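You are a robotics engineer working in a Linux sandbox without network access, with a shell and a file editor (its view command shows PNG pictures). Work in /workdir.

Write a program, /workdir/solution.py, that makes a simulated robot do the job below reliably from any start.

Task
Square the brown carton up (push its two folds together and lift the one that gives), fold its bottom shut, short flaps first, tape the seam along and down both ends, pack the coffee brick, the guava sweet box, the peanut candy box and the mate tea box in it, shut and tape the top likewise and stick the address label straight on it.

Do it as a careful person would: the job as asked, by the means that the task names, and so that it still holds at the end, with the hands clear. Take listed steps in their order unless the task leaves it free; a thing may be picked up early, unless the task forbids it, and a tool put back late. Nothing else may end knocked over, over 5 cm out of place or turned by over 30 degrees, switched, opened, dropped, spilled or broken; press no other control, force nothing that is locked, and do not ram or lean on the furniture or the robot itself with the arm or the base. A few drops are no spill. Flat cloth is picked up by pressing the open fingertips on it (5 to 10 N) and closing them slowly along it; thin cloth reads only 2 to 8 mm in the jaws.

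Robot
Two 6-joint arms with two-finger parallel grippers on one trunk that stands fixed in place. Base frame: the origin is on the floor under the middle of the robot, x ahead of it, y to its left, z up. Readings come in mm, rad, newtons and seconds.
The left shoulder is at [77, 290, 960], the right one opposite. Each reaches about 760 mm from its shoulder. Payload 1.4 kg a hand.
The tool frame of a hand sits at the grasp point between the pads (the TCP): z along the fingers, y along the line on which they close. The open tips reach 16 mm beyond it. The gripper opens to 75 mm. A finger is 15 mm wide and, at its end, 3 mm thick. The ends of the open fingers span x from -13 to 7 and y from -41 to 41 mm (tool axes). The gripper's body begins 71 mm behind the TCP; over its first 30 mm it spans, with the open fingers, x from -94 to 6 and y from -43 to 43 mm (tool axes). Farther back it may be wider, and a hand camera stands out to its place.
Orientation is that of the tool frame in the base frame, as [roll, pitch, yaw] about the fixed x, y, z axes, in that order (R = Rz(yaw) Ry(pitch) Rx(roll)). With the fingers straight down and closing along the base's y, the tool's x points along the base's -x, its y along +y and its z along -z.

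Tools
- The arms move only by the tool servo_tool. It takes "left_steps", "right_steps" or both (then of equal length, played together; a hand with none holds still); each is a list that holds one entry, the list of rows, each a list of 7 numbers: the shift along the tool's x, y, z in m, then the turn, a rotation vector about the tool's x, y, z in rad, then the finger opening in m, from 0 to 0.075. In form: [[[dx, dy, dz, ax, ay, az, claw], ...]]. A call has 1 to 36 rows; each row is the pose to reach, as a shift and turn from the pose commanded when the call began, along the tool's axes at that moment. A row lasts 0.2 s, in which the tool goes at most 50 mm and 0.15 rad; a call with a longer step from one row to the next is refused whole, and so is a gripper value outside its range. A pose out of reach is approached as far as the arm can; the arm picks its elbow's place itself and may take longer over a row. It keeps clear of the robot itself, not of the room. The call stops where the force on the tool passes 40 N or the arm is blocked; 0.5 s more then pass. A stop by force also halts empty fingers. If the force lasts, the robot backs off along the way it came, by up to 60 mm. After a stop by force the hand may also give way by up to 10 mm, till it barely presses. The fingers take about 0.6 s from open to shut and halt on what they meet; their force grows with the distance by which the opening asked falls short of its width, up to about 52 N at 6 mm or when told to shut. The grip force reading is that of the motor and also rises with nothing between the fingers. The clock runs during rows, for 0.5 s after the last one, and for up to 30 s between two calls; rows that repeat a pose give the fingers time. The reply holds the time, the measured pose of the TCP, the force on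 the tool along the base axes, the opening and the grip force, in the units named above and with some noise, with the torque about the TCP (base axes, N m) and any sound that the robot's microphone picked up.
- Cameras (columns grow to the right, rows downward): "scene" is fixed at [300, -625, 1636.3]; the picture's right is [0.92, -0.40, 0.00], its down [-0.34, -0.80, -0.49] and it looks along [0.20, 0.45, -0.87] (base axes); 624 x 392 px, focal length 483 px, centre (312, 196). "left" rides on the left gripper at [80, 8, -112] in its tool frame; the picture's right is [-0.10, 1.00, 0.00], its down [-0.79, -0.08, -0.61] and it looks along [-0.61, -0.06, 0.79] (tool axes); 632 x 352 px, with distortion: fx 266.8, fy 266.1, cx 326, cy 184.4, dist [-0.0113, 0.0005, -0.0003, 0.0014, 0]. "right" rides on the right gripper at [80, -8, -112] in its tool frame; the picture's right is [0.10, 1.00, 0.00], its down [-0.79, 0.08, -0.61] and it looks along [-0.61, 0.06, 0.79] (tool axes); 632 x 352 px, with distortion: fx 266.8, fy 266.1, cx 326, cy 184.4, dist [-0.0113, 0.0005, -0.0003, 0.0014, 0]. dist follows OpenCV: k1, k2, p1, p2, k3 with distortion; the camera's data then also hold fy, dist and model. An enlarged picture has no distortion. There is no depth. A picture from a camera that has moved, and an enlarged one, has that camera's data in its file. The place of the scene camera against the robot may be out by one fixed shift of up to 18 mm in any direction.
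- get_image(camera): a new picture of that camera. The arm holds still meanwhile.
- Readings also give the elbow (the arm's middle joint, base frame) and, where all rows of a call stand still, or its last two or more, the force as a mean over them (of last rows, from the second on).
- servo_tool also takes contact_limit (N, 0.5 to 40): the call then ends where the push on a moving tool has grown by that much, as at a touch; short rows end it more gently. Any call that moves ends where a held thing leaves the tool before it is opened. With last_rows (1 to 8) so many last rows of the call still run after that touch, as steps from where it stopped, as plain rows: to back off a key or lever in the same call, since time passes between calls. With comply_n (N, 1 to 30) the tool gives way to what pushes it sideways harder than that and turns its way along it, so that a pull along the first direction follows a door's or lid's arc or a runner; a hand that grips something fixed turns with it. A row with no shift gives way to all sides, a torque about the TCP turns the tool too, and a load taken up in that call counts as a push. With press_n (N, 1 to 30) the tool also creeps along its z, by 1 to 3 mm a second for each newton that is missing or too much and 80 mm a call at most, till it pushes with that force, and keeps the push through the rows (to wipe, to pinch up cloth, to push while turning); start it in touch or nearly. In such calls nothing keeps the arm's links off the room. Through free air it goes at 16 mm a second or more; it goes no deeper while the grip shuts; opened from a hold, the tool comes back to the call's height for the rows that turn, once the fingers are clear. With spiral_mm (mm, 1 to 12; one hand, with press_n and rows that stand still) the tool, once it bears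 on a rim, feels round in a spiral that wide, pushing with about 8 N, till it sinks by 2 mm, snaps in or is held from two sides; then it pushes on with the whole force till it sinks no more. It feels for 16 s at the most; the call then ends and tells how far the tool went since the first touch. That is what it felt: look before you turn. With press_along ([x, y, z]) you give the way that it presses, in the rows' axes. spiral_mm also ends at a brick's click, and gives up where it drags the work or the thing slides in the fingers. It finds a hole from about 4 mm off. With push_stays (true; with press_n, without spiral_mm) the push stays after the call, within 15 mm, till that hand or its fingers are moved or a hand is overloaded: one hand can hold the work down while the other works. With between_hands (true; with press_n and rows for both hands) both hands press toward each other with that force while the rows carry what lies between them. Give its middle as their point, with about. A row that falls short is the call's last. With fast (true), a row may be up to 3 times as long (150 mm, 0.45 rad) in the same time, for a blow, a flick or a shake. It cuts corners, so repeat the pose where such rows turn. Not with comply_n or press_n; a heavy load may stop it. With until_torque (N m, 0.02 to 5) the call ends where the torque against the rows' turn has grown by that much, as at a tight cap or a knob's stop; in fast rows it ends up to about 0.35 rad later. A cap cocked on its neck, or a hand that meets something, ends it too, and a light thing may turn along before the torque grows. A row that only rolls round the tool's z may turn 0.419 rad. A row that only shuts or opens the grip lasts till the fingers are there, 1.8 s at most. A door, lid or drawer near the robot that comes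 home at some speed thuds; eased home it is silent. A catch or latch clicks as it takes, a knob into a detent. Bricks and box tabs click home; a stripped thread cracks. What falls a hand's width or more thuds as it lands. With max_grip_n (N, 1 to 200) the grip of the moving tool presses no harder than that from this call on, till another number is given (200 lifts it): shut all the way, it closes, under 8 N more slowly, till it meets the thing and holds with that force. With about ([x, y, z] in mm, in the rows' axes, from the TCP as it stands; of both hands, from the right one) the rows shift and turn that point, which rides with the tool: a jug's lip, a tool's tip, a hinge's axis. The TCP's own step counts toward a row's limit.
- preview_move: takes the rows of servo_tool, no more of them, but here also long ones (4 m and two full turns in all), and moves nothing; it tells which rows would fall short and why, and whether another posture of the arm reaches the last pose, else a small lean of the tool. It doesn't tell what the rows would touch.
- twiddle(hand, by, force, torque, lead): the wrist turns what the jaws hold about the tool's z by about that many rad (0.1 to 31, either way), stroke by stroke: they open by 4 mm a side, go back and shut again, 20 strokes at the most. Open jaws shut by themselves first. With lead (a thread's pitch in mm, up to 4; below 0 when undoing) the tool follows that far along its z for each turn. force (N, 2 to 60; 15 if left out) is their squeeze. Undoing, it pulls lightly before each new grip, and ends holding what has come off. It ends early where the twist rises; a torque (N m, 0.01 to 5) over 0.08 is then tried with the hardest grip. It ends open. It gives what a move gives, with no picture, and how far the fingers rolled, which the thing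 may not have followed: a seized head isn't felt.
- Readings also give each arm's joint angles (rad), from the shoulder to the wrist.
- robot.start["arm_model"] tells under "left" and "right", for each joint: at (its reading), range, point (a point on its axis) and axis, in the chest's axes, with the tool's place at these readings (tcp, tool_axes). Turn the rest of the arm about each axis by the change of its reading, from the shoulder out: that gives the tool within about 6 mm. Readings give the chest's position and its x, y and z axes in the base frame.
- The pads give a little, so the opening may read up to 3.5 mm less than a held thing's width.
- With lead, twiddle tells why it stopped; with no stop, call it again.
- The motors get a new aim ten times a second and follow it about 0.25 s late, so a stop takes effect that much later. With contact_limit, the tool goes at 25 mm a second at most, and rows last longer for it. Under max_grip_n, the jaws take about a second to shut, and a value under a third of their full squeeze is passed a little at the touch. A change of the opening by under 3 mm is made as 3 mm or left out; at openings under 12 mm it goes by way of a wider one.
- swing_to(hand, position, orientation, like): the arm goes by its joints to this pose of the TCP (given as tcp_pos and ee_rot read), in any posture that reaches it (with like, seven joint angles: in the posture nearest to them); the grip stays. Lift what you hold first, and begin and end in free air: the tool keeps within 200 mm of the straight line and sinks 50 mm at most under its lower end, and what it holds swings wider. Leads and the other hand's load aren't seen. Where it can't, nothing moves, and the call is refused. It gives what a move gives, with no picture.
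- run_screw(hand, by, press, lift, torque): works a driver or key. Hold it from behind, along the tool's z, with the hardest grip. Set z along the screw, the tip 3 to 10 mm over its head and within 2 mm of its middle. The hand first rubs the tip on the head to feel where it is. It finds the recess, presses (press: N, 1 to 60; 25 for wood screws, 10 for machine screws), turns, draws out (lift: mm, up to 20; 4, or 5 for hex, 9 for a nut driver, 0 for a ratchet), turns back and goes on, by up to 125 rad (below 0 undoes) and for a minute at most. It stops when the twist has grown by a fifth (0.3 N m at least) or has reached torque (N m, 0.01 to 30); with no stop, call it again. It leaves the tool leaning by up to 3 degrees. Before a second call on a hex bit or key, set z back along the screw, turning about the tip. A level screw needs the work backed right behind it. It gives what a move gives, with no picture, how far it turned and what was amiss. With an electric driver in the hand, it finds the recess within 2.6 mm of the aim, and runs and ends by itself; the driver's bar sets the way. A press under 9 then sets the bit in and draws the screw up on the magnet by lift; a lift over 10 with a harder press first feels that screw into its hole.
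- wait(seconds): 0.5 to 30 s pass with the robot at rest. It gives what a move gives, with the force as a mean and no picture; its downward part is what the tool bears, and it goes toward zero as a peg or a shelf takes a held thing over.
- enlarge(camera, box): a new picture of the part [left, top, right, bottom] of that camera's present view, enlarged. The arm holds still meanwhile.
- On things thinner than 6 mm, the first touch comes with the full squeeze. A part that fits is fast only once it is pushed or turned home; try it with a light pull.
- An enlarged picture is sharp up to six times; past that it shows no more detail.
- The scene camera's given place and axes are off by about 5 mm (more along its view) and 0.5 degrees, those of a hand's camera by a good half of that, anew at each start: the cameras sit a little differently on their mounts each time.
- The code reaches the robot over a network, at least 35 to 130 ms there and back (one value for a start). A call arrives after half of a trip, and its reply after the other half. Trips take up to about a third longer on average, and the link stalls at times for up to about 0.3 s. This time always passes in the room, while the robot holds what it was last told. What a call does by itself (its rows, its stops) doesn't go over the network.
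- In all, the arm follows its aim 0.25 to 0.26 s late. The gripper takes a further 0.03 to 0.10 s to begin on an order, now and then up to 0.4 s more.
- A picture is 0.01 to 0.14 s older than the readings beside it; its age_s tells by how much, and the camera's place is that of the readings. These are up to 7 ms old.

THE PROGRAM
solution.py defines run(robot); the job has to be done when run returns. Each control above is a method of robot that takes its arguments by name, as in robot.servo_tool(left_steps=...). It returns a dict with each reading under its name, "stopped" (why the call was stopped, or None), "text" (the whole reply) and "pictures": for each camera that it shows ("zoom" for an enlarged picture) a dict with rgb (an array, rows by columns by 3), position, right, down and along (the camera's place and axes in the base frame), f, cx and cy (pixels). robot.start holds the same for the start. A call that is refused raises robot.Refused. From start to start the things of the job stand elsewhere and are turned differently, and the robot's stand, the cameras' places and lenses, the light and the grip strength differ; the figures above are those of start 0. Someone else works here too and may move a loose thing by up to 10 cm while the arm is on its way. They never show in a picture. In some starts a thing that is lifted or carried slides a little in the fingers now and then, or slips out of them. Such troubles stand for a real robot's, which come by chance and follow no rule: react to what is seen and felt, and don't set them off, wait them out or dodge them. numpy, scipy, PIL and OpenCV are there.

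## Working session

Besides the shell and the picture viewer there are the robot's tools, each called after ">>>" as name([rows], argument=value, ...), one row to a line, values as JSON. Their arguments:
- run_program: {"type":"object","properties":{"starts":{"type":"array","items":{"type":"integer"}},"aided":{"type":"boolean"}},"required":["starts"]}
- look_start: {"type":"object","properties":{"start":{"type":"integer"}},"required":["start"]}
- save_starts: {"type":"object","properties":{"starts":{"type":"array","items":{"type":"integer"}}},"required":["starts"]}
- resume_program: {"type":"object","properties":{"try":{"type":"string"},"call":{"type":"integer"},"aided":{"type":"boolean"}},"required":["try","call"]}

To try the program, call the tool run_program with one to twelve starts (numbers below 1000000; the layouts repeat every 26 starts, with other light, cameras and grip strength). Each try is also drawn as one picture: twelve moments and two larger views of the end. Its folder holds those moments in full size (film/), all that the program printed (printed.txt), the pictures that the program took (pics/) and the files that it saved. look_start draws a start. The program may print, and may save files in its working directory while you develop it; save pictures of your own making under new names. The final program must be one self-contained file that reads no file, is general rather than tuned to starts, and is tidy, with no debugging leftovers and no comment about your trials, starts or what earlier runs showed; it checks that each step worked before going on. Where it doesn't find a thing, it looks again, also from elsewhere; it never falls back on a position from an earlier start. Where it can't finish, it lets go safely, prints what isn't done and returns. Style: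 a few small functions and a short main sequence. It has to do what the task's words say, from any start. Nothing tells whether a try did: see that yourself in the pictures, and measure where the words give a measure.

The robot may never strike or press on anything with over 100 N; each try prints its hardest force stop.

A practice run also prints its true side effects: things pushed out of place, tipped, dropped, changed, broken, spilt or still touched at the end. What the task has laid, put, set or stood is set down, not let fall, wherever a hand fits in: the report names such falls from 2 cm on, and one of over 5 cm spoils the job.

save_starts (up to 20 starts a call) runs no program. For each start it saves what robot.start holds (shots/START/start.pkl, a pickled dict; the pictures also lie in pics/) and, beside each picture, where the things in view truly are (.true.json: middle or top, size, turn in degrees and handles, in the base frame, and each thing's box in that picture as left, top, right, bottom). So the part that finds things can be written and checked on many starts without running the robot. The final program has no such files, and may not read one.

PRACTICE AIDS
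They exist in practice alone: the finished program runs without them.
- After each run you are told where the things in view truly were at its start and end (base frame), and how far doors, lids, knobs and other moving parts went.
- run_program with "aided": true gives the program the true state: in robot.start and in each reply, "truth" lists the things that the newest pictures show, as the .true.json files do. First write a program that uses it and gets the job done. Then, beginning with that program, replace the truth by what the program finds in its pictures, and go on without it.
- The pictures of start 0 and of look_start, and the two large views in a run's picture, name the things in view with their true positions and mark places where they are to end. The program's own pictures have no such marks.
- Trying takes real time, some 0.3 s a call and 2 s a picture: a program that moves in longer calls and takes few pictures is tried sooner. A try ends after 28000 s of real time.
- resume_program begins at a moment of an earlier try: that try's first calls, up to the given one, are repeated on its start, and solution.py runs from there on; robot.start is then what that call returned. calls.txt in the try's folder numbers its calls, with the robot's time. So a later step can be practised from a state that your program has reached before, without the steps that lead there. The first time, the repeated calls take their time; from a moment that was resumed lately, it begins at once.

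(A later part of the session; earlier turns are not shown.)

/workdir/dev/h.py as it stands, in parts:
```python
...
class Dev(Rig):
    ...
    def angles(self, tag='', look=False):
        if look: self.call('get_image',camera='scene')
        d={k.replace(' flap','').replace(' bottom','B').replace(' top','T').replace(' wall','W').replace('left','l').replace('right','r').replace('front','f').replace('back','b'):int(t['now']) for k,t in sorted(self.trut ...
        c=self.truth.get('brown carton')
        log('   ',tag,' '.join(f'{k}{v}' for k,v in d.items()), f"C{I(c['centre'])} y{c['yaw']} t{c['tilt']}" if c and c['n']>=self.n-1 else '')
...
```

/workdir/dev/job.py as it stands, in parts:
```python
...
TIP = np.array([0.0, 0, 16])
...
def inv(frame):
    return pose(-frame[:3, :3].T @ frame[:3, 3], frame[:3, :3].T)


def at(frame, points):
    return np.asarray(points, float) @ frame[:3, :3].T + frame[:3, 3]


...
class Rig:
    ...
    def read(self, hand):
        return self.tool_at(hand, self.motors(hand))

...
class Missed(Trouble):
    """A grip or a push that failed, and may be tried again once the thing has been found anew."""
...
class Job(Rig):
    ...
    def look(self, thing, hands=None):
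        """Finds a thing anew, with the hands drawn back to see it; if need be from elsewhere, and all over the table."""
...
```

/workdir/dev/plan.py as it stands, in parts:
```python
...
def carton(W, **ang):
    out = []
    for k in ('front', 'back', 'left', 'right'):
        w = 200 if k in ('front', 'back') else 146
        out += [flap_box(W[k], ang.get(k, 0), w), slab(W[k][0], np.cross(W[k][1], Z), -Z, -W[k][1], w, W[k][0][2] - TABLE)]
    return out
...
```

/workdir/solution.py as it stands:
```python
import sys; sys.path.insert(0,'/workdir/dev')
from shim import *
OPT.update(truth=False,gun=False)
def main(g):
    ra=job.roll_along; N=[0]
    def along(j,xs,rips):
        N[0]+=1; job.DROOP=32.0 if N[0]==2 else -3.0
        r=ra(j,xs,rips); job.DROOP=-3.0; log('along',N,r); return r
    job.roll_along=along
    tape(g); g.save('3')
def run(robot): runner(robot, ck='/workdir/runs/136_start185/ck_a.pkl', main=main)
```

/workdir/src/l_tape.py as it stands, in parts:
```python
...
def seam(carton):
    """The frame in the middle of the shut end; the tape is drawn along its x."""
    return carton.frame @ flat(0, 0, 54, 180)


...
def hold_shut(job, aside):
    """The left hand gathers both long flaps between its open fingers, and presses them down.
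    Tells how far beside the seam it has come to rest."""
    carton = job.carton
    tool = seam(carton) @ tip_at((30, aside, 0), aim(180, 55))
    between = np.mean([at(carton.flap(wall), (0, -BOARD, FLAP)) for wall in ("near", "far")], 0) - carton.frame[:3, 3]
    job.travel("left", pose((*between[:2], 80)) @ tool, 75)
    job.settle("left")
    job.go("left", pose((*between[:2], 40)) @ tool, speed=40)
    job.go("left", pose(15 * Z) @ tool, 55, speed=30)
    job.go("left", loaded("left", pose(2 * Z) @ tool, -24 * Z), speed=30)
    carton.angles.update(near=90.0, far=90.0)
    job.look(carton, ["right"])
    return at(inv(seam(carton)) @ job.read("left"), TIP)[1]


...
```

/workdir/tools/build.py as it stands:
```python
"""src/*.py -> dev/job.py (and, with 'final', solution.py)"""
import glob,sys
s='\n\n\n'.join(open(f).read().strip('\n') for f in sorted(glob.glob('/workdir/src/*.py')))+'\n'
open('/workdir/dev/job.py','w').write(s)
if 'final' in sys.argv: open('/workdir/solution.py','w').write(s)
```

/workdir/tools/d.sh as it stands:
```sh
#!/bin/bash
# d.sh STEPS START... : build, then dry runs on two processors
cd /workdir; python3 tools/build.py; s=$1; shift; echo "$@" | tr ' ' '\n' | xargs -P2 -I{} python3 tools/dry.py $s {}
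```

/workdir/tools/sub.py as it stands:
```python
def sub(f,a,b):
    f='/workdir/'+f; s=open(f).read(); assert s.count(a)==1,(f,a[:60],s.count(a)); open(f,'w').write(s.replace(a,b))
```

```bash
cd /workdir && cat src/h_job.py src/i_handle.py; sed -n 1,40p src/a_geometry.py
```

```text
# ---------------------------------------------------------------- the robot among the things

STAND = skin([block((60, 135), (-450, 450), (860, 885)), block((140, 160), (-450, 450), (740, 862))], 14)
SIGHT = unit(vec(-0.42, 0, 0.9))  # where a hand's camera sees best, in the tool's axes


class Missed(Trouble):
    """A grip or a push that failed, and may be tried again once the thing has been found anew."""

    def __init__(self, text, thing=None):
        super().__init__(text)
        self.thing = thing


class Job(Rig):
    """The rig, with what it knows of the things on the table."""

    def __init__(self, robot):
        super().__init__(robot)
        self.things, self.clutter, self.held = make_things(), np.zeros((0, 3)), {}
        self.carton, self.gun, self.label = (self.things[name] for name in ("carton", "tape gun", "label"))
        self.last_missed = np.eye(4)  # where a thing was not seen from close by

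    def play(self, ways, jaws=None, hold=0, **options):
        done = super().play(ways, jaws, hold, **options)
        for hand, (thing, grip) in list(self.held.items()):
            thing.frame = self.read(hand) @ grip
            if hand in ways and not done and "left the tool" in self.now["text"]:
                self.let_go(hand)
                raise Missed(f"the {thing.name} slipped out of the fingers", thing)
        return done

    def hold(self, hand, thing):
        self.held[hand] = (thing, inv(self.read(hand)) @ thing.frame)
        self.weight[hand] = (thing.weight, at(inv(self.read(hand)), thing.middle()))

    def let_go(self, hand):
        self.held.pop(hand, None)
        self.weight[hand] = (0, TIP)

    def carrying(self, hand, frame):
        """The tool's pose for the held thing to lie in this frame."""
        return frame @ inv(self.held[hand][1])

    def body(self, hand, tool, jaw=None):
        """Points all over an arm and its load."""
        parts = arm_skin(hand, 5 * round((self.jaw[hand] if jaw is None else jaw) / 5))
        if hand in self.held:
            thing, grip = self.held[hand]
            parts = parts + [(6, skin(thing.parts(grip), 15))]
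        return np.vstack(arm_at(hand, tool, parts))

    def clouds(self, *but):
        """Points all over each thing and arm but these."""
        loads = [thing for thing, _ in self.held.values()]
        things = [thing for thing in self.things.values() if thing not in (*but, *loads) and thing.frame is not None]
        arms = [self.body(hand, self.read(hand)) for hand in SIDE if hand not in but]
        return [STAND, self.clutter, *arms, *(skin(thing.parts()) for thing in things)]

    def obstacles(self, *but):
        return cKDTree(np.vstack(self.clouds(*but)))

    def ease(self, hand, tools, obstacles, jaw=None, enough=10.0):
        """The least of the joints' room (degrees) and half the gap to obstacles (mm) at these poses."""
        least = min(enough, *(self.room(hand, tool) for tool in tools))
        return min(least, *(gap(self.body(hand, tool, jaw), obstacles) / 2 - 2 for tool in tools)) if least > 0 else least

    def raised(self, hand, tool, by):
        return self.leant(hand, pose(by * Z) @ tool)

    def route(self, hand, tool, jaw):
        """The stops of a way to a pose that is clear of things; only near its ends may it be as tight as they are."""
        clouds, widest, start = self.clouds(hand), max(self.jaw[hand], jaw or 0), self.goal[hand]
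        obstacles, owners = cKDTree(np.vstack(clouds)), np.repeat(range(len(clouds) + 1), [*map(len, clouds), 1])
        ample = 34 if hand in self.held else 22

        def gaps(place, opening):
            """To each obstacle, and to the table."""
            body = self.body(hand, place, opening)
            distances, nearest = obstacles.query(body, distance_upper_bound=40)
            least = np.r_[np.full(len(clouds), 40), body[:, 2].min() - TABLE + 5]
            np.minimum.at(least, owners[nearest], distances)
            return least

        def needed(place):
            return np.min([least + np.interp(apart(place, end)[0], (70, 130), (0, 1)) * (ample - least) for end, least in ends], 0)

        @lru_cache(maxsize=None)
        def leg(a, b):
            opening = self.jaw[hand] if a == 0 and b > 1 else widest
            return np.min([gaps(place, opening) - needed(place) for place in self.joint_way(hand, stops[a], stops[b], 2.5)])

        ends = [(end, np.minimum(0.9 * gaps(end, widest) - 2, ample)) for end in (start, tool)]
        stops = [start, tool, tip_at((330, 340 * SIDE[hand], 1050), aim(0, 35))]
        stops += [self.raised(hand, end @ pose(-back * Z), up) for end in (start, tool) for back, up in ((0, 70), (70, 30), (30, 160))]
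        choices = [[()] + [(k,) for k in group if self.room(hand, stops[k]) > 2] for group in ((2,), (3, 4, 5), (6, 7, 8))]
        routes = [(0, *first, *middle, *last, 1) for middle, first, last in product(*choices)]
        routes.sort(key=lambda route: len(route) + max(stops[k][2, 3] for k in route) / 60)
        route = best(routes, lambda route: min(map(leg, route, route[1:])), 0)
        return [stops[k] for k in route[1:]]

    def travel(self, hand, tool, jaw=None):
        """Goes to a pose through free air."""
        for _ in range(3):
            *stops, _ = self.route(hand, tool, jaw)
            if all(self.swing(hand, stop, jaw if k else None) for k, stop in enumerate(stops)):
                if self.swing(hand, tool, jaw, hold=2) and near_to(fk(hand, self.motors(hand)), self.sent[hand], 60, 15):
                    return
            self.forget(hand)
            self.go(hand, self.raised(hand, self.goal[hand], 40), speed=60)
        raise Missed(f"the {hand} arm was stopped on its way")

    def park(self, *hands):
        for hand in hands:
            if apart(self.goal[hand], parked(hand))[0] > 20:
                self.travel(hand, parked(hand), 75)

    def watching(self, hand, thing, turn=0):
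        """A pose from which a hand's camera has a good view of a thing."""
        s, middle, obstacles, screens = SIDE[hand], thing.middle(), self.obstacles(hand), self.obstacles(*SIDE, thing)
        distance = 210 + max(norm(part - middle).max() for part in thing.parts())
        sights = [-rot(Z, s * (way + turn)) @ rot(Y, -steep) @ X for way, steep in product((115, 135, 95, 155, 180), (50, 65, 80))]
        clear = [sight for sight in sights if gap(middle - np.outer(range(45, 200, 8), sight), screens) > 12]
        tools = (tip_at(middle - distance * sight, axes(sight, rot(sight, spin) @ Z) @ axes(SIGHT, X).T, self.bracket[hand][:3, 3])
                 for sight, spin in product(clear or sights, range(0, 360, 30)))
        return best(tools, lambda tool: self.ease(hand, [tool], obstacles, 75, 15), 15)

    def glance(self, thing, hands=SIDE):
        """Finds a thing anew from where the cameras are."""
        views = [self.photo(hand) for hand in hands] + self.scene_photos(thing)
        return fit(thing, views, self.all_but(thing))

    def all_but(self, thing):
        return [other for other in self.things.values() if other is not thing]

    def scene_photos(self, thing):
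        spots = self.overview.pixels(np.vstack([np.vstack(part) for part in thing.parts()]))
        size = self.overview.free.shape[::-1]
        low, high = np.clip([spots.min(0) - 35, spots.max(0) + 35], 0, size).astype(int).tolist()
        return [self.photo("scene", low + high)] if min(np.subtract(high, low)) > 60 else []

    def look(self, thing, hands=None):
        """Finds a thing anew, with the hands drawn back to see it; if need be from elsewhere, and all over the table."""
        if not hands:
            hands = SIDE if thing is self.carton else ["left" if thing.frame[1, 3] > -150 else "right"]
            self.park(*(hand for hand in SIDE if hand not in hands))
        for turn in (0, 30, -30, 15, -15, 0):
            expected = thing.frame
            for hand in hands:
                self.travel(hand, self.watching(hand, thing, turn), 75)
            found = self.glance(thing, hands)
            if found and apart(expected, thing.frame)[0] < 60:
                thing.upset = False
                return
            if not found and turn < 0:
                views, thing.upset = [self.photo(camera) for camera in self.mount], True
                discover(thing, likely_spots(thing, views, []), views, self.all_but(thing))
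        raise Trouble(f"the {thing.name} can't be found")


def gap(points, obstacles):
    return min(obstacles.query(points, distance_upper_bound=40)[0].min(), 40)


def best(choices, score, enough=np.inf):
    """The first choice whose score is enough, or else the one with the highest."""
    scored = []
    for choice in choices:
        scored.append((score(choice), choice))
        if scored[-1][0] >= enough:
            break
    return max(scored, key=lambda pair: pair[0])[1]
# ---------------------------------------------------------------- taking and putting

ASKEW = 10  # degrees by which a grip may lean and still hold
HANDLE = vec(-50, -17, 27)  # where the gun is gripped: mostly ahead to move it, reversed to tape with it
AHEAD, REVERSED = pose(HANDLE, aim(0, 36)), pose(HANDLE, aim(180, -15))


def persist(job, thing, done, act, tries=4):
    """Acts, and looks at what came of it, till the thing is as it should be."""
    for _ in range(tries):
        if done():
            return
        try:
            act()
        except Missed as miss:
            recover(job, miss, thing)
        job.look(thing)
    if not done():
        raise Trouble(f"the {thing.name} didn't come right in {tries} tries")


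def recover(job, miss, but=None):
    print(f"Once more, as {miss}.")
    withdraw(job)
    if miss.thing:
        miss.thing.upset = True
        if miss.thing is not but:
            job.look(miss.thing)


def withdraw(job):
    """Lowers what the hands carry till it rests, opens them and draws them back."""
    for hand in (hand for hand in SIDE if not near_to(job.goal[hand], parked(hand), 20, 10)):
        if hand in job.held:
            height = job.held[hand][0].corners()[:, 2].min() - TABLE
            job.let_go(hand)
            job.shift(hand, -height * Z, contact_limit=8)
        job.go(hand, job.read(hand), min(job.width(hand) + 16, 75), hold=3)
        job.go(hand, job.raised(hand, job.goal[hand] @ pose(-35 * Z), 45), speed=80)


def take(job, hand, thing, grip, jaw, widths, squeeze=200, way_in=55 * Z):
    """Takes a loose thing by a grip that is given in its frame; the fingers have to halt between two widths."""
    first = thing.frame
    for _ in range(3):
        seen = thing.frame
        job.travel(hand, job.leant(hand, pose(way_in) @ seen @ grip, 3), jaw)
        if near_to(first, job.last_missed, 12, 8):  # it was found there again, so the view from here is poor
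            break
        if not job.glance(thing, [hand]) or not near_to(first, thing.frame, 30, 12):
            job.last_missed = first
            raise Missed(f"the {thing.name} is no longer where it was", thing)
        if near_to(seen, thing.frame, 12, 8):
            break
    tool, job.last_missed = job.leant(hand, thing.frame @ grip, 4, ASKEW), np.eye(4)
    job.go(hand, job.leant(hand, pose(0.7 * way_in) @ tool, 3), speed=60)
    job.settle(hand)
    there = job.go(hand, tool, contact_limit=12) and near_to(job.read(hand), tool, 16, 10)
    if not there or not widths[0] < job.grip(hand, 0, max_grip_n=squeeze) < widths[1]:
        raise Missed(f"the fingers didn't get hold of the {thing.name}", thing)
    off = inv(job.read(hand)) @ thing.frame @ grip
    thing.frame = job.read(hand) @ pose(off[:3, 3] * (1, 0, 1), spun(rotvec(off) * Y)) @ inv(grip)
    job.hold(hand, thing)


def put_down(job, hand, frame, jaw, above=30):
    tool = job.leant(hand, job.carrying(hand, frame), 0, ASKEW)
    job.travel(hand, job.leant(hand, pose(above * Z) @ tool, 0, 2 * ASKEW))
    job.settle(hand)
    job.go(hand, pose(4 * Z) @ tool, speed=60)
    job.let_go(hand)
    job.go(hand, tool, speed=20)
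    job.grip(hand, jaw)
    job.go(hand, job.raised(hand, tool, 60) if tool[2, 2] < -0.5 else tool @ pose(-90 * Z))


def nearest_corner(job, name):
    """The least x and y of a thing."""
    return job.things[name].corners().min(0)[:2]


def room_at_gun(job, frame, grip, up=30):
    return min(job.room("right", pose(z * Z) @ frame @ grip) for z in (0, up))


def on_edge(gun):
    return abs(gun.lie[2, 2]) < 0.5


def handle(gun):
    """The spot to grip; on its back, the gun's steel plate is in the way of the usual one."""
    return at(gun.lie, HANDLE - (27 if gun.lie[2, 2] < -0.5 else 0) * X)


def take_gun(job, grip, up):
    thickness = 52 if on_edge(job.gun) else 23
    take(job, "right", job.gun, grip, min(thickness + 37, 75), (thickness - 7, thickness + 7))
    job.go("right", job.leant("right", pose(up * Z) @ job.goal["right"], 2, ASKEW), speed=90)


def way_nearer(job, place):
    """A shift of the gun from a place toward the arm, which leaves it well on the table."""
    pull = 80 * unit((shoulder("right") - place) * (1, 0.5, 0))
    pull[0] = max(pull[0], nearest_corner(job, "tray")[0] + 60 - job.gun.frame[0, 3])
    return pull


def paw_gun(job):
    """Draws the gun from beyond the reach of a grip, with the fingertips pressed on its roll."""
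    rim, obstacles = np.vstack(job.gun.parts()[0]), job.obstacles("right", job.gun)
    top = vec(*rim.mean(0)[:2], rim[:, 2].max())
    out = unit((top - shoulder("right")) * (1, 1, 0))
    tools = (tip_at(top - back * out, aim(heading(out) + turn, tilt, roll))
             for back, tilt, turn, roll in product((10, 25, 40), range(30, 81, 10), (0, 15, 30), (90, -90)))
    tool = best(tools, lambda tool: job.ease("right", [tool], obstacles, 0, 5), 5)
    pull = way_nearer(job, top)
    job.travel("right", job.raised("right", tool, 40), 0)
    job.go("right", [pose(8 * Z) @ tool, loaded("right", tool, -12 * Z)], speed=40)
    job.go("right", [loaded("right", pose(share * pull) @ tool, 8 * unit(pull) - 12 * Z) for share in (0.5, 1)], speed=50)
    job.go("right", [job.read("right"), job.raised("right", job.read("right"), 60)])


def draw_gun_near(job):
    """Drags the gun by a slanting grip from where it can't be lifted."""
    def ease(tool):
        return min(job.room("right", tool), job.body("right", tool, 70)[:, 2].min() - TABLE)

    grips = [job.gun.frame @ pose(handle(job.gun) + 8 * Z, aim(toward)) for toward in (0, 180)]
    tool = best((job.leant("right", grip, 4) for grip in grips), ease, 4)
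    if ease(tool) < 0:
        return paw_gun(job)
    job.travel("right", job.raised("right", tool, 60), 70)
    job.go("right", tool, speed=50)
    job.grip("right", 0, max_grip_n=20)
    job.shift("right", way_nearer(job, tool[:3, 3]), speed=60)
    job.grip("right", 70)
    job.go("right", job.raised("right", job.goal["right"], 60))


def gun_grips(job):
    """On the handle; or, if the gun stands on its edge, across the roll and clear of what sticks up."""
    gun = job.gun
    if not on_edge(gun):
        return [pose(handle(gun), aim(*how)) for how in ((0, 16), (0, 26), (0, 36), (0, 44), (180, -15), (180, 5), (180, 22))]
    obstacles = cKDTree(skin(gun.parts()[2:4] + job.carton.parts()))
    grips = [pose(at(gun.lie, ROLL), aim(*how)) @ pose(-42 * Z) for how in product((0, 180), (0, 20, -20, 40, -40))]
    gaps = [gap(job.body("right", gun.frame @ grip, 75), obstacles) for grip in grips]
    return [grip for grip, clear in zip(grips, gaps) if clear >= min(12, max(gaps))]


def carry_gun(job, places):
    """Sets the gun in the first of some places that one grip allows, or else draws it near."""
    def room(how):
        return min(room_at_gun(job, frame, how[1]) for frame in (job.gun.frame, how[0]))

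    place, grip = best(list(product(places, gun_grips(job))), room, 3)
    if room((place, grip)) < 0:
        draw_gun_near(job)
    else:
        take_gun(job, grip, 30)
        put_down(job, "right", place, 60 if place[2, 2] > 0.9 else 75)


def right_gun(job):
    """Sees to it that the gun lies cap up; after a fall it is rolled back, by a quarter turn at a time."""
    gun = job.gun

    def act():
        way = -1 if gun.lie[2, 1] > 0.5 else 1
        rolled = gun.resting(rot(X, 71 * way) @ gun.lie[:3, :3] @ rot(Z, -13)) @ inv(gun.lie)
        carry_gun(job, [flat(520, -570, TABLE + 2, yaw - 90 * way) @ rolled for yaw in (-30, -10, -50, 10, -70)])
        gun.upset = True

    persist(job, gun, lambda: gun.lie[2, 2] > 0.5, act, 16)


def move_gun(job, place):
    """Sets the gun in a place; by stages, if the wrist can't turn it so far at once."""
    def act():
        right_gun(job)
        stages = [blend(job.gun.frame, place, share) for share in (1, 0.7, 0.4, 0.2)]
        carry_gun(job, [pose(place[:3, 3], stage) for stage in stages] + stages)

    persist(job, job.gun, lambda: near_to(job.gun.frame @ job.gun.lie, place, 16, 8), act, 12)
"""Squares a flat carton up, shuts and tapes its bottom, packs four boxes in it, shuts and tapes its top and labels it.

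The robot first calibrates its arms and cameras from pictures of the table, and finds each thing by fitting a model of it
to the pictures. It looks at what came of each step, and does the step again if need be. The main sequence is STEPS,
at the end of this file.
"""
from contextlib import suppress
from copy import copy, deepcopy
from functools import lru_cache
from itertools import product

import cv2
import numpy as np
from scipy.linalg import block_diag
from scipy.sparse import coo_matrix
from scipy.sparse.csgraph import connected_components
from scipy.spatial import cKDTree
from scipy.spatial.transform import Rotation

# ---------------------------------------------------------------- geometry (mm, degrees; joints in rad)

X, Y, Z = np.eye(3)
DOWN = np.diag([-1.0, 1, -1])
TIP = np.array([0.0, 0, 16])
STAY = np.eye(4)[None]
TABLE = 740.0


class Trouble(Exception):
    """A step that could not be done."""


def vec(*values):
    return np.array(values, float)


def norm(v):
    return np.linalg.norm(v, axis=-1)
```

```bash
cd /workdir && ls runs | tail -30; ls runs/128_*/ | head -30; d=$(ls -d runs/128_* | head -1); grep -n "hold_shut" $d/trace.txt | head -20; head -5 $d/calls.txt; cat dev/runner.py
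```

```text
127_start147
127_start168
128_start149
128_start151
128_start153
128_start154
128_start155
128_start166
128_start170
129_start172
129_start176
129_start178
129_start182
129_start184
129_start186
129_start190
130_start176
131_start176
132_start176
133_start183
133_start185
133_start187
133_start189
133_start191
133_start193
133_start202
134_start185
135_start185
136_start185
137_start185
runs/128_start149/:
calls.txt
ck_0.pkl
ck_1.pkl
ck_2.pkl
ck_3.pkl
ck_4.pkl
ck_5.pkl
ck_6.pkl
ck_7.pkl
ck_8.pkl
ck_9.pkl
film
film.png
log.txt
look001.pkl
look002.pkl
look003.pkl
look004.pkl
look005.pkl
look006.pkl
look007.pkl
look008.pkl
look009.pkl
look010.pkl
look011.pkl
look012.pkl
look013.pkl
look014.pkl
look015.pkl
172:250 t557 hold_shut:1738 |l (423,-192,1001) e(2,-1,0) F(-2,2,-1) w75  
173:251 t558 hold_shut:1740 |l (422,-192,966) e(2,-2,5) F(0,1,4) w75   *carton (441,-215,866) y-47 t0 n45 r87 f41 l88 c89
174:252 t560 hold_shut:1741 |l (424,-201,950) e(7,-7,15) F(-2,3,6) w55   *carton (443,-215,866) y-47 t0 n61 r88 f61 l88 c89
175:253 t564 hold_shut:1742 |l (411,-195,905) e(38,-60,64) F(0,1,21) w55   *carton (443,-215,866) y-47 t0 n90 r90 f90 l90 c89
176:254 t568 hold_shut:1744 |r (363,-330,1004) e(-4,-1,-1) F(1,0,1) w75  
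367:504 t1149 hold_shut:1738 |l (405,-196,931) e(1,0,3) F(0,0,0) w75  
368:505 t1151 hold_shut:1740 |l (406,-197,893) e(2,-1,5) F(0,2,3) w75  
369:506 t1152 hold_shut:1741 |l (409,-205,877) e(6,-7,14) F(-2,1,6) w55   *carton (426,-218,792) y-49 t0 n61 r88 f60 l88 c91
370:507 t1157 hold_shut:1742 |l (395,-194,833) e(37,-61,62) F(1,0,22) w54   *carton (426,-218,792) y-49 t0 n90 r90 f90 l90 c91
371:508 t1158 hold_shut:1744 |r (357,-321,953) e(0,0,0) F(2,-1,0) w75  
1 0.8 s swing_to
2 2.8 s servo_tool
3 3.5 s swing_to
4 5.9 s servo_tool
5 6.0 s get_image
import sys; sys.path.insert(0,'/workdir/dev')
from shim import *
OPT.update(truth=False,gun=False)
def run(robot): runner(robot, range(0,10))
```

```bash
cd /workdir && cat runs/12[578]_*/trace.txt | grep "hold_shut" | grep -E "\|l " | grep -E "F\([-0-9]+,[-0-9]+,(1[5-9]|2[0-9])\)" | sed -E 's/.*\|l \(([-0-9]+),([-0-9]+),([-0-9]+)\).*/\3/' | sort -n | uniq -c
```

```text
      2 831
      8 832
      9 833
      3 834
      1 903
      3 904
     14 905
      3 906
```

```bash
cd /workdir && python3 - <<'E'
import sys; sys.path.insert(0,'tools')
from sub import sub
sub('src/l_tape.py','''    carton.angles.update(near=90.0, far=90.0)
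    job.look(carton, ["right"])
''','''    if at(inv(seam(carton)) @ job.read("left"), TIP)[2] < -28:
        raise Missed("the flaps gave way under the hand")
    carton.angles.update(near=90.0, far=90.0)
    job.look(carton, ["right"])
''')
E
python3 tools/build.py final && cp solution.py dev/final_138.py && time tools/d.sh 0-9 0 6 | tail -20; python3 -m pyflakes solution.py 2>/dev/null | head; wc -l solution.py
```

```text
== 6 parkT:1111 L carton 2 | pinchT:1544 L stand 5 | pinch:1546 L stand 5 | fold_long_flap:1647 L 2 j4 | stick_label:2142 L feeder 4 | dab:2136 hands 2 | pics 99 | real 59 s, sim 870 s, 360 calls
== 0 parkT:1111 L carton 0 | fold_long_flap:1647 L 2 j4 | stick_label:2142 L feeder 4 | dab:2136 hands 2 | pics 115 | real 62 s, sim 961 s, 416 calls
2207 solution.py
real	1m2.769s
user	2m0.660s
sys	0m0.197s
```

>>> run_program(starts=[188,192,194,195,196,197,199])

```text
start 188: the program ran to its end; ended at 1403 s after 629 calls; force stops 0; side effects: none; picture: runs/138_start188/film.png
truly, at the start (base frame, mm): coffee brick middle [404.0, 14.0, 764.0], turned 99.0 degrees; brown carton inside top [365.0, -250.0, 818.0], turned -90.0 degrees; guava sweet box middle [391.0, 113.0, 761.0], turned 94.0 degrees; peanut candy box middle [319.0, 3.0, 763.0], turned 96.0 degrees; mate tea box middle [306.0, 102.0, 764.0], turned 100.0 degrees; address label middle [522.0, 0.0, 815.0], turned -90.0 degrees; brown carton left bottom flap middle [325.0, -225.0, 748.0], turned to 0.0 degrees (shut 90.0, open 0.0); brown carton front bottom flap middle [321.0, -250.0, 742.0], turned to 0.0 degrees (shut 90.0, open 0.0); brown carton left wall middle [410.0, -225.0, 748.0], turned to 2.0 degrees (shut 90.0, open 0.0); brown carton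 left top flap middle [495.0, -225.0, 748.0], turned to 0.0 degrees (shut 90.0, open 0.0); brown carton back bottom flap middle [321.0, -400.0, 751.0], turned to 0.0 degrees (shut 90.0, open 0.0); brown carton front top flap middle [499.0, -250.0, 742.0], turned to 0.0 degrees (shut 90.0, open 0.0); brown carton back wall middle [410.0, -400.0, 751.0], turned to 178.0 degrees (shut 90.0, open 0.0); brown carton back top flap middle [499.0, -400.0, 751.0], turned to 0.0 degrees (shut 90.0, open 0.0); pantry tray middle [355.0, 58.0, 746.0], turned 97.0 degrees; label feeder middle [555.0, 0.0, 777.0], turned -90.0 degrees
truly, at the end (base frame, mm): brown carton middle [483.0, -151.0, 792.0], turned -47.0 degrees; address label middle [406.0, -235.0, 845.0], turned -137.0 degrees; brown carton back wall middle [372.0, -257.0, 792.0], turned to 90.6 degrees (shut 90.0, open 0.0); red tape gun middle [439.0, -599.0, 769.0], turned -1.0 degrees; brown carton back top flap middle [400.0, -231.0, 843.0], turned to 90.2 degrees (shut 90.0, open 0.0); brown carton right top flap middle [471.0, -250.0, 839.0], turned to 89.9 degrees (shut 90.0, open 0.0); brown carton back bottom flap middle [400.0, -231.0, 742.0], turned to 90.0 degrees (shut 90.0, open 0.0); brown carton left top flap middle [384.0, -157.0, 839.0], turned to 89.9 degrees (shut 90.0, open 0.0); brown carton right wall middle [497.0, -278.0, 792.0], turned to 89.4 degrees (shut 90.0, open 0.0); brown carton front top flap middle [455.0, -177.0, 843.0], turned to 90.2 degrees (shut 90.0, open 0.0); brown carton left wall middle [358.0, -129.0, 792.0], turned to 89.4 degrees (shut 90.0, open 0.0)
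truly, parts that move: brown carton left bottom flap turns from 90 (shut) to 0 (open) degrees: 0 at the start, -1.5 to 125.4 on the way, 89.7 at the end; brown carton front bottom flap turns from 90 (shut) to 0 (open) degrees: 0 at the start, -1.5 to 90.3 on the way, 90 at the end; brown carton left wall turns from 90 (shut) to 0 (open) degrees: 2 at the start, 2 to 135 on the way, 89.4 at the end; brown carton left top flap turns from 90 (shut) to 0 (open) degrees: 0 at the start, 0 to 110.8 on the way, 89.9 at the end; brown carton back bottom flap turns from 90 (shut) to 0 (open) degrees: 0 at the start, -12.3 to 90.3 on the way, 90 at the end; brown carton front top flap turns from 90 (shut) to 0 (open) degrees: 0 at the start, -12.4 to 90.3 on the way, 90.2 at the end; brown carton back wall turns from 90 (shut) to 0 (open) degrees: 178 at the start, 45 to 178 on the way, 90.6 at the end; brown carton back top flap turns from 90 (shut) to 0 (open) degrees: 0 at the start, -1.5 to 90.3 on the way, 90.2 at the end
Once more, as the guava sweet box came down on something.

start 192: the program ran to its end; ended at 1277 s after 560 calls; force stops 0; side effects: none; picture: runs/138_start192/film.png
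truly, at the start (base frame, mm): brown carton middle [394.0, -170.0, 742.0], turned -98.0 degrees; coffee brick middle [339.0, 158.0, 764.0], turned -101.0 degrees; brown carton inside top [350.0, -164.0, 818.0], turned -98.0 degrees; guava sweet box middle [316.0, 60.0, 761.0], turned -106.0 degrees; peanut candy box middle [422.0, 139.0, 763.0], turned -104.0 degrees; mate tea box middle [400.0, 41.0, 764.0], turned -100.0 degrees; address label middle [526.0, 20.0, 815.0], turned -90.0 degrees; pantry tray middle [369.0, 99.0, 746.0], turned -103.0 degrees; brown carton left bottom flap middle [314.0, -134.0, 748.0], turned to 0.0 degrees (shut 90.0, open 0.0); brown carton left wall middle [398.0, -146.0, 748.0], turned to 2.0 degrees (shut 90.0, open 0.0); brown carton front bottom flap middle [306.0, -158.0, 742.0], turned to 0.0 degrees (shut 90.0, open 0.0); brown carton back wall middle [373.0, -319.0, 751.0], turned to 178.0 degrees (shut 90.0, open 0.0); brown carton back bottom flap middle [285.0, -306.0, 751.0], turned to 0.0 degrees (shut 90.0, open 0.0); brown carton left top flap middle [482.0, -158.0, 748.0], turned to 0.0 degrees (shut 90.0, open 0.0); brown carton front top flap middle [482.0, -183.0, 742.0], turned to 0.0 degrees (shut 90.0, open 0.0); brown carton back top flap middle [461.0, -331.0, 751.0], turned to 0.0 degrees (shut 90.0, open 0.0)
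truly, at the end (base frame, mm): brown carton middle [481.0, -160.0, 792.0], turned -48.0 degrees; address label middle [403.0, -233.0, 845.0], turned -138.0 degrees; red tape gun middle [421.0, -596.0, 769.0], turned 18.0 degrees; brown carton back wall middle [367.0, -263.0, 792.0], turned to 90.2 degrees (shut 90.0, open 0.0); brown carton back top flap middle [395.0, -237.0, 843.0], turned to 90.2 degrees (shut 90.0, open 0.0); brown carton right top flap middle [467.0, -258.0, 839.0], turned to 89.9 degrees (shut 90.0, open 0.0); brown carton left top flap middle [381.0, -164.0, 839.0], turned to 89.9 degrees (shut 90.0, open 0.0); brown carton right wall middle [492.0, -287.0, 792.0], turned to 89.8 degrees (shut 90.0, open 0.0); brown carton front top flap middle [452.0, -185.0, 843.0], turned to 90.2 degrees (shut 90.0, open 0.0); brown carton left wall middle [355.0, -136.0, 792.0], turned to 89.8 degrees (shut 90.0, open 0.0)
truly, parts that move: brown carton left bottom flap turns from 90 (shut) to 0 (open) degrees: 0 at the start, -1.3 to 127.7 on the way, 89.7 at the end; brown carton left wall turns from 90 (shut) to 0 (open) degrees: 2 at the start, 2 to 135 on the way, 89.8 at the end; brown carton front bottom flap turns from 90 (shut) to 0 (open) degrees: 0 at the start, -1.5 to 90.3 on the way, 90.2 at the end; brown carton back wall turns from 90 (shut) to 0 (open) degrees: 178 at the start, 45 to 178 on the way, 90.2 at the end; brown carton back bottom flap turns from 90 (shut) to 0 (open) degrees: 0 at the start, -12.3 to 90.3 on the way, 90 at the end; brown carton left top flap turns from 90 (shut) to 0 (open) degrees: 0 at the start, -1.4 to 111.2 on the way, 89.9 at the end; brown carton front top flap turns from 90 (shut) to 0 (open) degrees: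 0 at the start, -22.4 to 90.3 on the way, 90.2 at the end; brown carton back top flap turns from 90 (shut) to 0 (open) degrees: 0 at the start, -2.2 to 90.3 on the way, 90.2 at the end

start 194: the program ran to its end; ended at 1357 s after 616 calls; force stops 0; side effects: none; picture: runs/138_start194/film.png
truly, at the start (base frame, mm): brown carton middle [474.0, -240.0, 742.0], turned -76.0 degrees; coffee brick middle [414.0, 108.0, 764.0], turned -88.0 degrees; brown carton inside top [430.0, -251.0, 818.0], turned -76.0 degrees; guava sweet box middle [414.0, 8.0, 761.0], turned -93.0 degrees; peanut candy box middle [500.0, 108.0, 763.0], turned -91.0 degrees; mate tea box middle [500.0, 8.0, 764.0], turned -87.0 degrees; address label middle [608.0, 33.0, 815.0], turned -85.0 degrees; brown carton left bottom flap middle [385.0, -237.0, 748.0], turned to 0.0 degrees (shut 90.0, open 0.0); brown carton front bottom flap middle [387.0, -262.0, 742.0], turned to 0.0 degrees (shut 90.0, open 0.0); brown carton left wall middle [467.0, -216.0, 748.0], turned to 2.0 degrees (shut 90.0, open 0.0); brown carton left top flap middle [550.0, -195.0, 748.0], turned to 0.0 degrees (shut 90.0, open 0.0); brown carton front top flap middle [560.0, -218.0, 742.0], turned to 0.0 degrees (shut 90.0, open 0.0); brown carton back bottom flap middle [424.0, -407.0, 751.0], turned to 0.0 degrees (shut 90.0, open 0.0); brown carton back wall middle [510.0, -386.0, 751.0], turned to 178.0 degrees (shut 90.0, open 0.0); brown carton right bottom flap middle [434.0, -431.0, 744.0], turned to -0.0 degrees (shut 90.0, open 0.0); pantry tray middle [457.0, 58.0, 746.0], turned -90.0 degrees
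truly, at the end (base frame, mm): brown carton middle [477.0, -168.0, 792.0], turned -49.0 degrees; address label middle [401.0, -240.0, 845.0], turned -140.0 degrees; brown carton back wall middle [362.0, -270.0, 792.0], turned to 90.7 degrees (shut 90.0, open 0.0); brown carton back top flap middle [391.0, -245.0, 843.0], turned to 90.2 degrees (shut 90.0, open 0.0); brown carton right top flap middle [461.0, -267.0, 839.0], turned to 89.9 degrees (shut 90.0, open 0.0); brown carton back bottom flap middle [391.0, -245.0, 742.0], turned to 90.0 degrees (shut 90.0, open 0.0); brown carton right wall middle [486.0, -296.0, 792.0], turned to 89.3 degrees (shut 90.0, open 0.0); brown carton left top flap middle [378.0, -171.0, 839.0], turned to 89.9 degrees (shut 90.0, open 0.0); red tape gun middle [511.0, -582.0, 769.0], turned 2.0 degrees; brown carton front top flap middle [448.0, -193.0, 843.0], turned to 90.2 degrees (shut 90.0, open 0.0); brown carton left wall middle [353.0, -142.0, 792.0], turned to 89.3 degrees (shut 90.0, open 0.0)
truly, parts that move: brown carton left bottom flap turns from 90 (shut) to 0 (open) degrees: 0 at the start, 0 to 135 on the way, 89.7 at the end; brown carton front bottom flap turns from 90 (shut) to 0 (open) degrees: 0 at the start, -16.5 to 90.3 on the way, 90 at the end; brown carton left wall turns from 90 (shut) to 0 (open) degrees: 2 at the start, 2 to 135 on the way, 89.3 at the end; brown carton left top flap turns from 90 (shut) to 0 (open) degrees: 0 at the start, 0 to 111.3 on the way, 89.9 at the end; brown carton front top flap turns from 90 (shut) to 0 (open) degrees: 0 at the start, -12.2 to 90.3 on the way, 90.2 at the end; brown carton back bottom flap turns from 90 (shut) to 0 (open) degrees: 0 at the start, -7.6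 to 90.3 on the way, 90 at the end; brown carton back wall turns from 90 (shut) to 0 (open) degrees: 178 at the start, 45 to 178 on the way, 90.7 at the end; brown carton right bottom flap turns from 90 (shut) to 0 (open) degrees: -0 at the start, -0.2 to 128.6 on the way, 89.7 at the end

start 195: the program ran to its end; ended at 1682 s after 780 calls; force stops 0; side effects: none; picture: runs/138_start195/film.png
truly, at the start (base frame, mm): brown carton middle [453.0, -134.0, 742.0], turned -65.0 degrees; coffee brick middle [361.0, 164.0, 764.0], turned -95.0 degrees; brown carton inside top [412.0, -153.0, 818.0], turned -65.0 degrees; guava sweet box middle [349.0, 64.0, 761.0], turned -100.0 degrees; peanut candy box middle [446.0, 154.0, 763.0], turned -98.0 degrees; mate tea box middle [434.0, 54.0, 764.0], turned -94.0 degrees; address label middle [571.0, 94.0, 815.0], turned -80.0 degrees; brown carton left bottom flap middle [365.0, -148.0, 748.0], turned to 0.0 degrees (shut 90.0, open 0.0); brown carton front bottom flap middle [372.0, -172.0, 742.0], turned to 0.0 degrees (shut 90.0, open 0.0); brown carton left wall middle [442.0, -112.0, 748.0], turned to 2.0 degrees (shut 90.0, open 0.0); brown carton back bottom flap middle [437.0, -308.0, 751.0], turned to 0.0 degrees (shut 90.0, open 0.0); brown carton back wall middle [517.0, -270.0, 751.0], turned to 178.0 degrees (shut 90.0, open 0.0); brown carton left top flap middle [518.0, -75.0, 748.0], turned to 0.0 degrees (shut 90.0, open 0.0); brown carton front top flap middle [533.0, -96.0, 742.0], turned to 0.0 degrees (shut 90.0, open 0.0); brown carton back top flap middle [597.0, -231.0, 751.0], turned to 0.0 degrees (shut 90.0, open 0.0); pantry tray middle [398.0, 109.0, 746.0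], turned -97.0 degrees
truly, at the end (base frame, mm): brown carton middle [483.0, -150.0, 792.0], turned -46.0 degrees; address label middle [416.0, -229.0, 845.0], turned -137.0 degrees; brown carton back wall middle [373.0, -258.0, 792.0], turned to 90.5 degrees (shut 90.0, open 0.0); brown carton back top flap middle [401.0, -232.0, 843.0], turned to 90.2 degrees (shut 90.0, open 0.0); red tape gun middle [500.0, -487.0, 769.0], turned 1.0 degrees; brown carton right top flap middle [472.0, -250.0, 839.0], turned to 89.9 degrees (shut 90.0, open 0.0); brown carton back bottom flap middle [401.0, -232.0, 742.0], turned to 90.0 degrees (shut 90.0, open 0.0); brown carton left top flap middle [384.0, -158.0, 839.0], turned to 89.9 degrees (shut 90.0, open 0.0); brown carton right wall middle [499.0, -278.0, 792.0], turned to 89.5 degrees (shut 90.0, open 0.0); brown carton front top flap middle [455.0, -177.0, 843.0], turned to 90.2 degrees (shut 90.0, open 0.0); brown carton left wall middle [357.0, -131.0, 792.0], turned to 89.5 degrees (shut 90.0, open 0.0)
truly, parts that move: brown carton left bottom flap turns from 90 (shut) to 0 (open) degrees: 0 at the start, 0 to 125.8 on the way, 89.7 at the end; brown carton front bottom flap turns from 90 (shut) to 0 (open) degrees: 0 at the start, -1.5 to 90.3 on the way, 90 at the end; brown carton left wall turns from 90 (shut) to 0 (open) degrees: 2 at the start, 2 to 135 on the way, 89.5 at the end; brown carton back bottom flap turns from 90 (shut) to 0 (open) degrees: 0 at the start, -12 to 90.3 on the way, 90 at the end; brown carton back wall turns from 90 (shut) to 0 (open) degrees: 178 at the start, 45 to 178 on the way, 90.5 at the end; brown carton left top flap turns from 90 (shut) to 0 (open) degrees: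 0 at the start, 0 to 111.3 on the way, 89.9 at the end; brown carton front top flap turns from 90 (shut) to 0 (open) degrees: 0 at the start, -11.9 to 90.3 on the way, 90.2 at the end; brown carton back top flap turns from 90 (shut) to 0 (open) degrees: 0 at the start, -3.2 to 90.3 on the way, 90.2 at the end
Once more, as the coffee brick slipped out of the fingers.
Once more, as the mate tea box is no longer where it was.

start 196: the program ran to its end; ended at 1374 s after 628 calls; force stops 2, the hardest at 47 N; side effects: none; picture: runs/138_start196/film.png
truly, at the start (base frame, mm): brown carton middle [510.0, -250.0, 742.0], turned -90.0 degrees; coffee brick middle [422.0, 60.0, 764.0], turned -88.0 degrees; brown carton inside top [465.0, -250.0, 818.0], turned -90.0 degrees; guava sweet box middle [422.0, -40.0, 761.0], turned -93.0 degrees; peanut candy box middle [508.0, 60.0, 763.0], turned -91.0 degrees; mate tea box middle [508.0, -40.0, 764.0], turned -87.0 degrees; address label middle [622.0, 0.0, 815.0], turned -90.0 degrees; brown carton left bottom flap middle [425.0, -225.0, 748.0], turned to 0.0 degrees (shut 90.0, open 0.0); brown carton front bottom flap middle [421.0, -250.0, 742.0], turned to 0.0 degrees (shut 90.0, open 0.0); brown carton left wall middle [510.0, -225.0, 748.0], turned to 2.0 degrees (shut 90.0, open 0.0); brown carton back bottom flap middle [421.0, -400.0, 751.0], turned to 0.0 degrees (shut 90.0, open 0.0); pantry tray middle [465.0, 10.0, 746.0], turned -90.0 degrees; brown carton right bottom flap middle [425.0, -425.0, 744.0], turned to -0.0 degrees (shut 90.0, open 0.0); brown carton left top flap middle [595.0, -225.0, 748.0], turned to 0.0 degrees (shut 90.0, open 0.0); brown carton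 back wall middle [510.0, -400.0, 751.0], turned to 178.0 degrees (shut 90.0, open 0.0); brown carton front top flap middle [599.0, -250.0, 742.0], turned to 0.0 degrees (shut 90.0, open 0.0)
truly, at the end (base frame, mm): brown carton middle [481.0, -183.0, 792.0], turned -48.0 degrees; address label middle [396.0, -266.0, 845.0], turned -137.0 degrees; brown carton back wall middle [367.0, -286.0, 792.0], turned to 90.1 degrees (shut 90.0, open 0.0); brown carton back top flap middle [396.0, -261.0, 843.0], turned to 90.2 degrees (shut 90.0, open 0.0); brown carton right top flap middle [467.0, -282.0, 839.0], turned to 89.9 degrees (shut 90.0, open 0.0); brown carton left top flap middle [381.0, -187.0, 839.0], turned to 89.9 degrees (shut 90.0, open 0.0); brown carton right wall middle [493.0, -310.0, 792.0], turned to 89.9 degrees (shut 90.0, open 0.0); brown carton front top flap middle [453.0, -209.0, 843.0], turned to 90.2 degrees (shut 90.0, open 0.0); brown carton left wall middle [356.0, -159.0, 792.0], turned to 89.9 degrees (shut 90.0, open 0.0); red tape gun middle [536.0, -602.0, 769.0], turned -1.0 degrees
truly, parts that move: brown carton left bottom flap turns from 90 (shut) to 0 (open) degrees: 0 at the start, 0 to 124.1 on the way, 89.7 at the end; brown carton front bottom flap turns from 90 (shut) to 0 (open) degrees: 0 at the start, -1.5 to 90.3 on the way, 90.2 at the end; brown carton left wall turns from 90 (shut) to 0 (open) degrees: 2 at the start, 2 to 135 on the way, 89.9 at the end; brown carton back bottom flap turns from 90 (shut) to 0 (open) degrees: 0 at the start, -11.2 to 90.3 on the way, 90 at the end; brown carton right bottom flap turns from 90 (shut) to 0 (open) degrees: -0 at the start, -0.2 to 130.6 on the way, 89.7 at the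 end; brown carton left top flap turns from 90 (shut) to 0 (open) degrees: 0 at the start, 0 to 111.9 on the way, 89.9 at the end; brown carton back wall turns from 90 (shut) to 0 (open) degrees: 178 at the start, 45 to 178 on the way, 90.1 at the end; brown carton front top flap turns from 90 (shut) to 0 (open) degrees: 0 at the start, -12.3 to 90.3 on the way, 90.2 at the end
Once more, as the mate tea box is no longer where it was.

start 197: the program ran to its end; ended at 1432 s after 650 calls; force stops 0; side effects: none; picture: runs/138_start197/film.png
truly, at the start (base frame, mm): brown carton middle [434.0, -167.0, 742.0], turned -65.0 degrees; coffee brick middle [369.0, 164.0, 764.0], turned -95.0 degrees; brown carton inside top [394.0, -186.0, 818.0], turned -65.0 degrees; guava sweet box middle [357.0, 65.0, 761.0], turned -100.0 degrees; peanut candy box middle [454.0, 153.0, 763.0], turned -98.0 degrees; mate tea box middle [442.0, 54.0, 764.0], turned -94.0 degrees; address label middle [560.0, 72.0, 815.0], turned -83.0 degrees; brown carton left bottom flap middle [347.0, -180.0, 748.0], turned to 0.0 degrees (shut 90.0, open 0.0); brown carton front bottom flap middle [354.0, -205.0, 742.0], turned to 0.0 degrees (shut 90.0, open 0.0); brown carton left wall middle [423.0, -144.0, 748.0], turned to 2.0 degrees (shut 90.0, open 0.0); brown carton left top flap middle [500.0, -108.0, 748.0], turned to 0.0 degrees (shut 90.0, open 0.0); brown carton back bottom flap middle [417.0, -340.0, 751.0], turned to 0.0 degrees (shut 90.0, open 0.0); brown carton front top flap middle [515.0, -129.0, 742.0], turned to 0.0 degrees (shut 90.0, open 0.0); brown carton back wall middle [498.0, -303.0, 751.0], turned to 178.0 degrees (shut 90.0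, open 0.0); brown carton right bottom flap middle [431.0, -362.0, 744.0], turned to -0.0 degrees (shut 90.0, open 0.0); pantry tray middle [406.0, 109.0, 746.0], turned -97.0 degrees
truly, at the end (base frame, mm): brown carton middle [483.0, -170.0, 792.0], turned -49.0 degrees; address label middle [401.0, -241.0, 845.0], turned -139.0 degrees; brown carton back wall middle [366.0, -270.0, 792.0], turned to 90.2 degrees (shut 90.0, open 0.0); brown carton back top flap middle [395.0, -246.0, 843.0], turned to 90.2 degrees (shut 90.0, open 0.0); brown carton right top flap middle [466.0, -268.0, 839.0], turned to 89.9 degrees (shut 90.0, open 0.0); red tape gun middle [495.0, -523.0, 769.0], turned 3.0 degrees; brown carton back bottom flap middle [395.0, -246.0, 742.0], turned to 90.0 degrees (shut 90.0, open 0.0); brown carton left top flap middle [383.0, -172.0, 839.0], turned to 89.9 degrees (shut 90.0, open 0.0); brown carton right wall middle [491.0, -297.0, 792.0], turned to 89.8 degrees (shut 90.0, open 0.0); brown carton front top flap middle [454.0, -195.0, 843.0], turned to 90.2 degrees (shut 90.0, open 0.0); brown carton left wall middle [358.0, -143.0, 792.0], turned to 89.8 degrees (shut 90.0, open 0.0)
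truly, parts that move: brown carton left bottom flap turns from 90 (shut) to 0 (open) degrees: 0 at the start, 0 to 127.2 on the way, 89.7 at the end; brown carton front bottom flap turns from 90 (shut) to 0 (open) degrees: 0 at the start, -1.6 to 90.3 on the way, 90 at the end; brown carton left wall turns from 90 (shut) to 0 (open) degrees: 2 at the start, 2 to 135 on the way, 89.8 at the end; brown carton left top flap turns from 90 (shut) to 0 (open) degrees: 0 at the start, 0 to 111.3 on the way, 89.9 at the end; brown carton back bottom flap turns from 90 (shut) to 0 (open) degrees: 0 at the start, -12 to 90.3 on the way, 90 at the end; brown carton front top flap turns from 90 (shut) to 0 (open) degrees: 0 at the start, -14.1 to 90.3 on the way, 90.2 at the end; brown carton back wall turns from 90 (shut) to 0 (open) degrees: 178 at the start, 45 to 178 on the way, 90.2 at the end; brown carton right bottom flap turns from 90 (shut) to 0 (open) degrees: -0 at the start, -0.2 to 131.9 on the way, 89.7 at the end
Once more, as the mate tea box slipped out of the fingers.

start 199: the program ran to its end; ended at 1418 s after 655 calls; force stops 0; side effects: none; picture: runs/138_start199/film.png
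truly, at the start (base frame, mm): brown carton middle [487.0, -77.0, 742.0], turned -91.0 degrees; coffee brick middle [372.0, 210.0, 764.0], turned -85.0 degrees; brown carton inside top [442.0, -76.0, 818.0], turned -91.0 degrees; guava sweet box middle [378.0, 110.0, 761.0], turned -90.0 degrees; peanut candy box middle [458.0, 215.0, 763.0], turned -88.0 degrees; mate tea box middle [464.0, 115.0, 764.0], turned -84.0 degrees; address label middle [576.0, 105.0, 815.0], turned -91.0 degrees; brown carton left bottom flap middle [403.0, -50.0, 748.0], turned to 0.0 degrees (shut 90.0, open 0.0); brown carton front bottom flap middle [398.0, -75.0, 742.0], turned to 0.0 degrees (shut 90.0, open 0.0); brown carton back bottom flap middle [395.0, -225.0, 751.0], turned to 0.0 degrees (shut 90.0, open 0.0); brown carton left wall middle [487.0, -51.0, 748.0], turned to 2.0 degrees (shut 90.0, open 0.0); brown carton back wall middle [484.0, -226.0, 751.0], turned to 178.0 degrees (shut 90.0, open 0.0); brown carton left top flap middle [572.0, -53.0, 748.0], turned to 0.0 degrees (shut 90.0, open 0.0); brown carton front top flap middle [576.0, -79.0, 742.0], turned to 0.0 degrees (shut 90.0, open 0.0); pantry tray middle [418.0, 162.0, 746.0], turned -87.0 degrees; brown carton back top flap middle [573.0, -228.0, 751.0], turned to 0.0 degrees (shut 90.0, open 0.0)
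truly, at the end (base frame, mm): brown carton middle [480.0, -171.0, 792.0], turned -50.0 degrees; address label middle [400.0, -242.0, 845.0], turned -142.0 degrees; brown carton back wall middle [364.0, -271.0, 792.0], turned to 90.4 degrees (shut 90.0, open 0.0); brown carton back top flap middle [393.0, -247.0, 843.0], turned to 90.3 degrees (shut 90.0, open 0.0); brown carton right top flap middle [464.0, -270.0, 839.0], turned to 90.0 degrees (shut 90.0, open 0.0); red tape gun middle [483.0, -444.0, 769.0], turned -3.0 degrees; brown carton back bottom flap middle [393.0, -247.0, 742.0], turned to 90.0 degrees (shut 90.0, open 0.0); brown carton right wall middle [488.0, -299.0, 792.0], turned to 89.6 degrees (shut 90.0, open 0.0); brown carton left top flap middle [381.0, -173.0, 839.0], turned to 90.0 degrees (shut 90.0, open 0.0); brown carton front top flap middle [451.0, -196.0, 843.0], turned to 90.2 degrees (shut 90.0, open 0.0); brown carton left wall middle [356.0, -144.0, 792.0], turned to 89.6 degrees (shut 90.0, open 0.0); pantry tray middle [418.0, 159.0, 746.0], turned -88.0 degrees
truly, parts that move: brown carton left bottom flap turns from 90 (shut) to 0 (open) degrees: 0 at the start, 0 to 127.7 on the way, 89.7 at the end; brown carton front bottom flap turns from 90 (shut) to 0 (open) degrees: 0 at the start, -1.5 to 90.3 on the way, 90 at the end; brown carton back bottom flap turns from 90 (shut) to 0 (open) degrees: 0 at the start, -11.7 to 90.3 on the way, 90 at the end; brown carton left wall turns from 90 (shut) to 0 (open) degrees: 2 at the start, 2 to 135 on the way, 89.6 at the end; brown carton back wall turns from 90 (shut) to 0 (open) degrees: 178 at the start, 45 to 178 on the way, 90.4 at the end; brown carton left top flap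 turns from 90 (shut) to 0 (open) degrees: 0 at the start, 0 to 111.6 on the way, 90 at the end; brown carton front top flap turns from 90 (shut) to 0 (open) degrees: 0 at the start, -12.5 to 90.3 on the way, 90.2 at the end; brown carton back top flap turns from 90 (shut) to 0 (open) degrees: 0 at the start, -3.5 to 90.3 on the way, 90.3 at the end
Once more, as the mate tea box slipped out of the fingers.
Once more, as the mate tea box is no longer where it was.
```

```bash
cd /workdir && python3 tools/chk.py 138
```

```text
188 passes 2 [331, 630]
192 passes 2 [306, 557]
194 passes 2 [337, 612]
195 passes 4 [338, 649, 716, 778]
196 passes 2 [329, 629]
197 passes 2 [332, 647]
199 passes 2 [323, 653]
```

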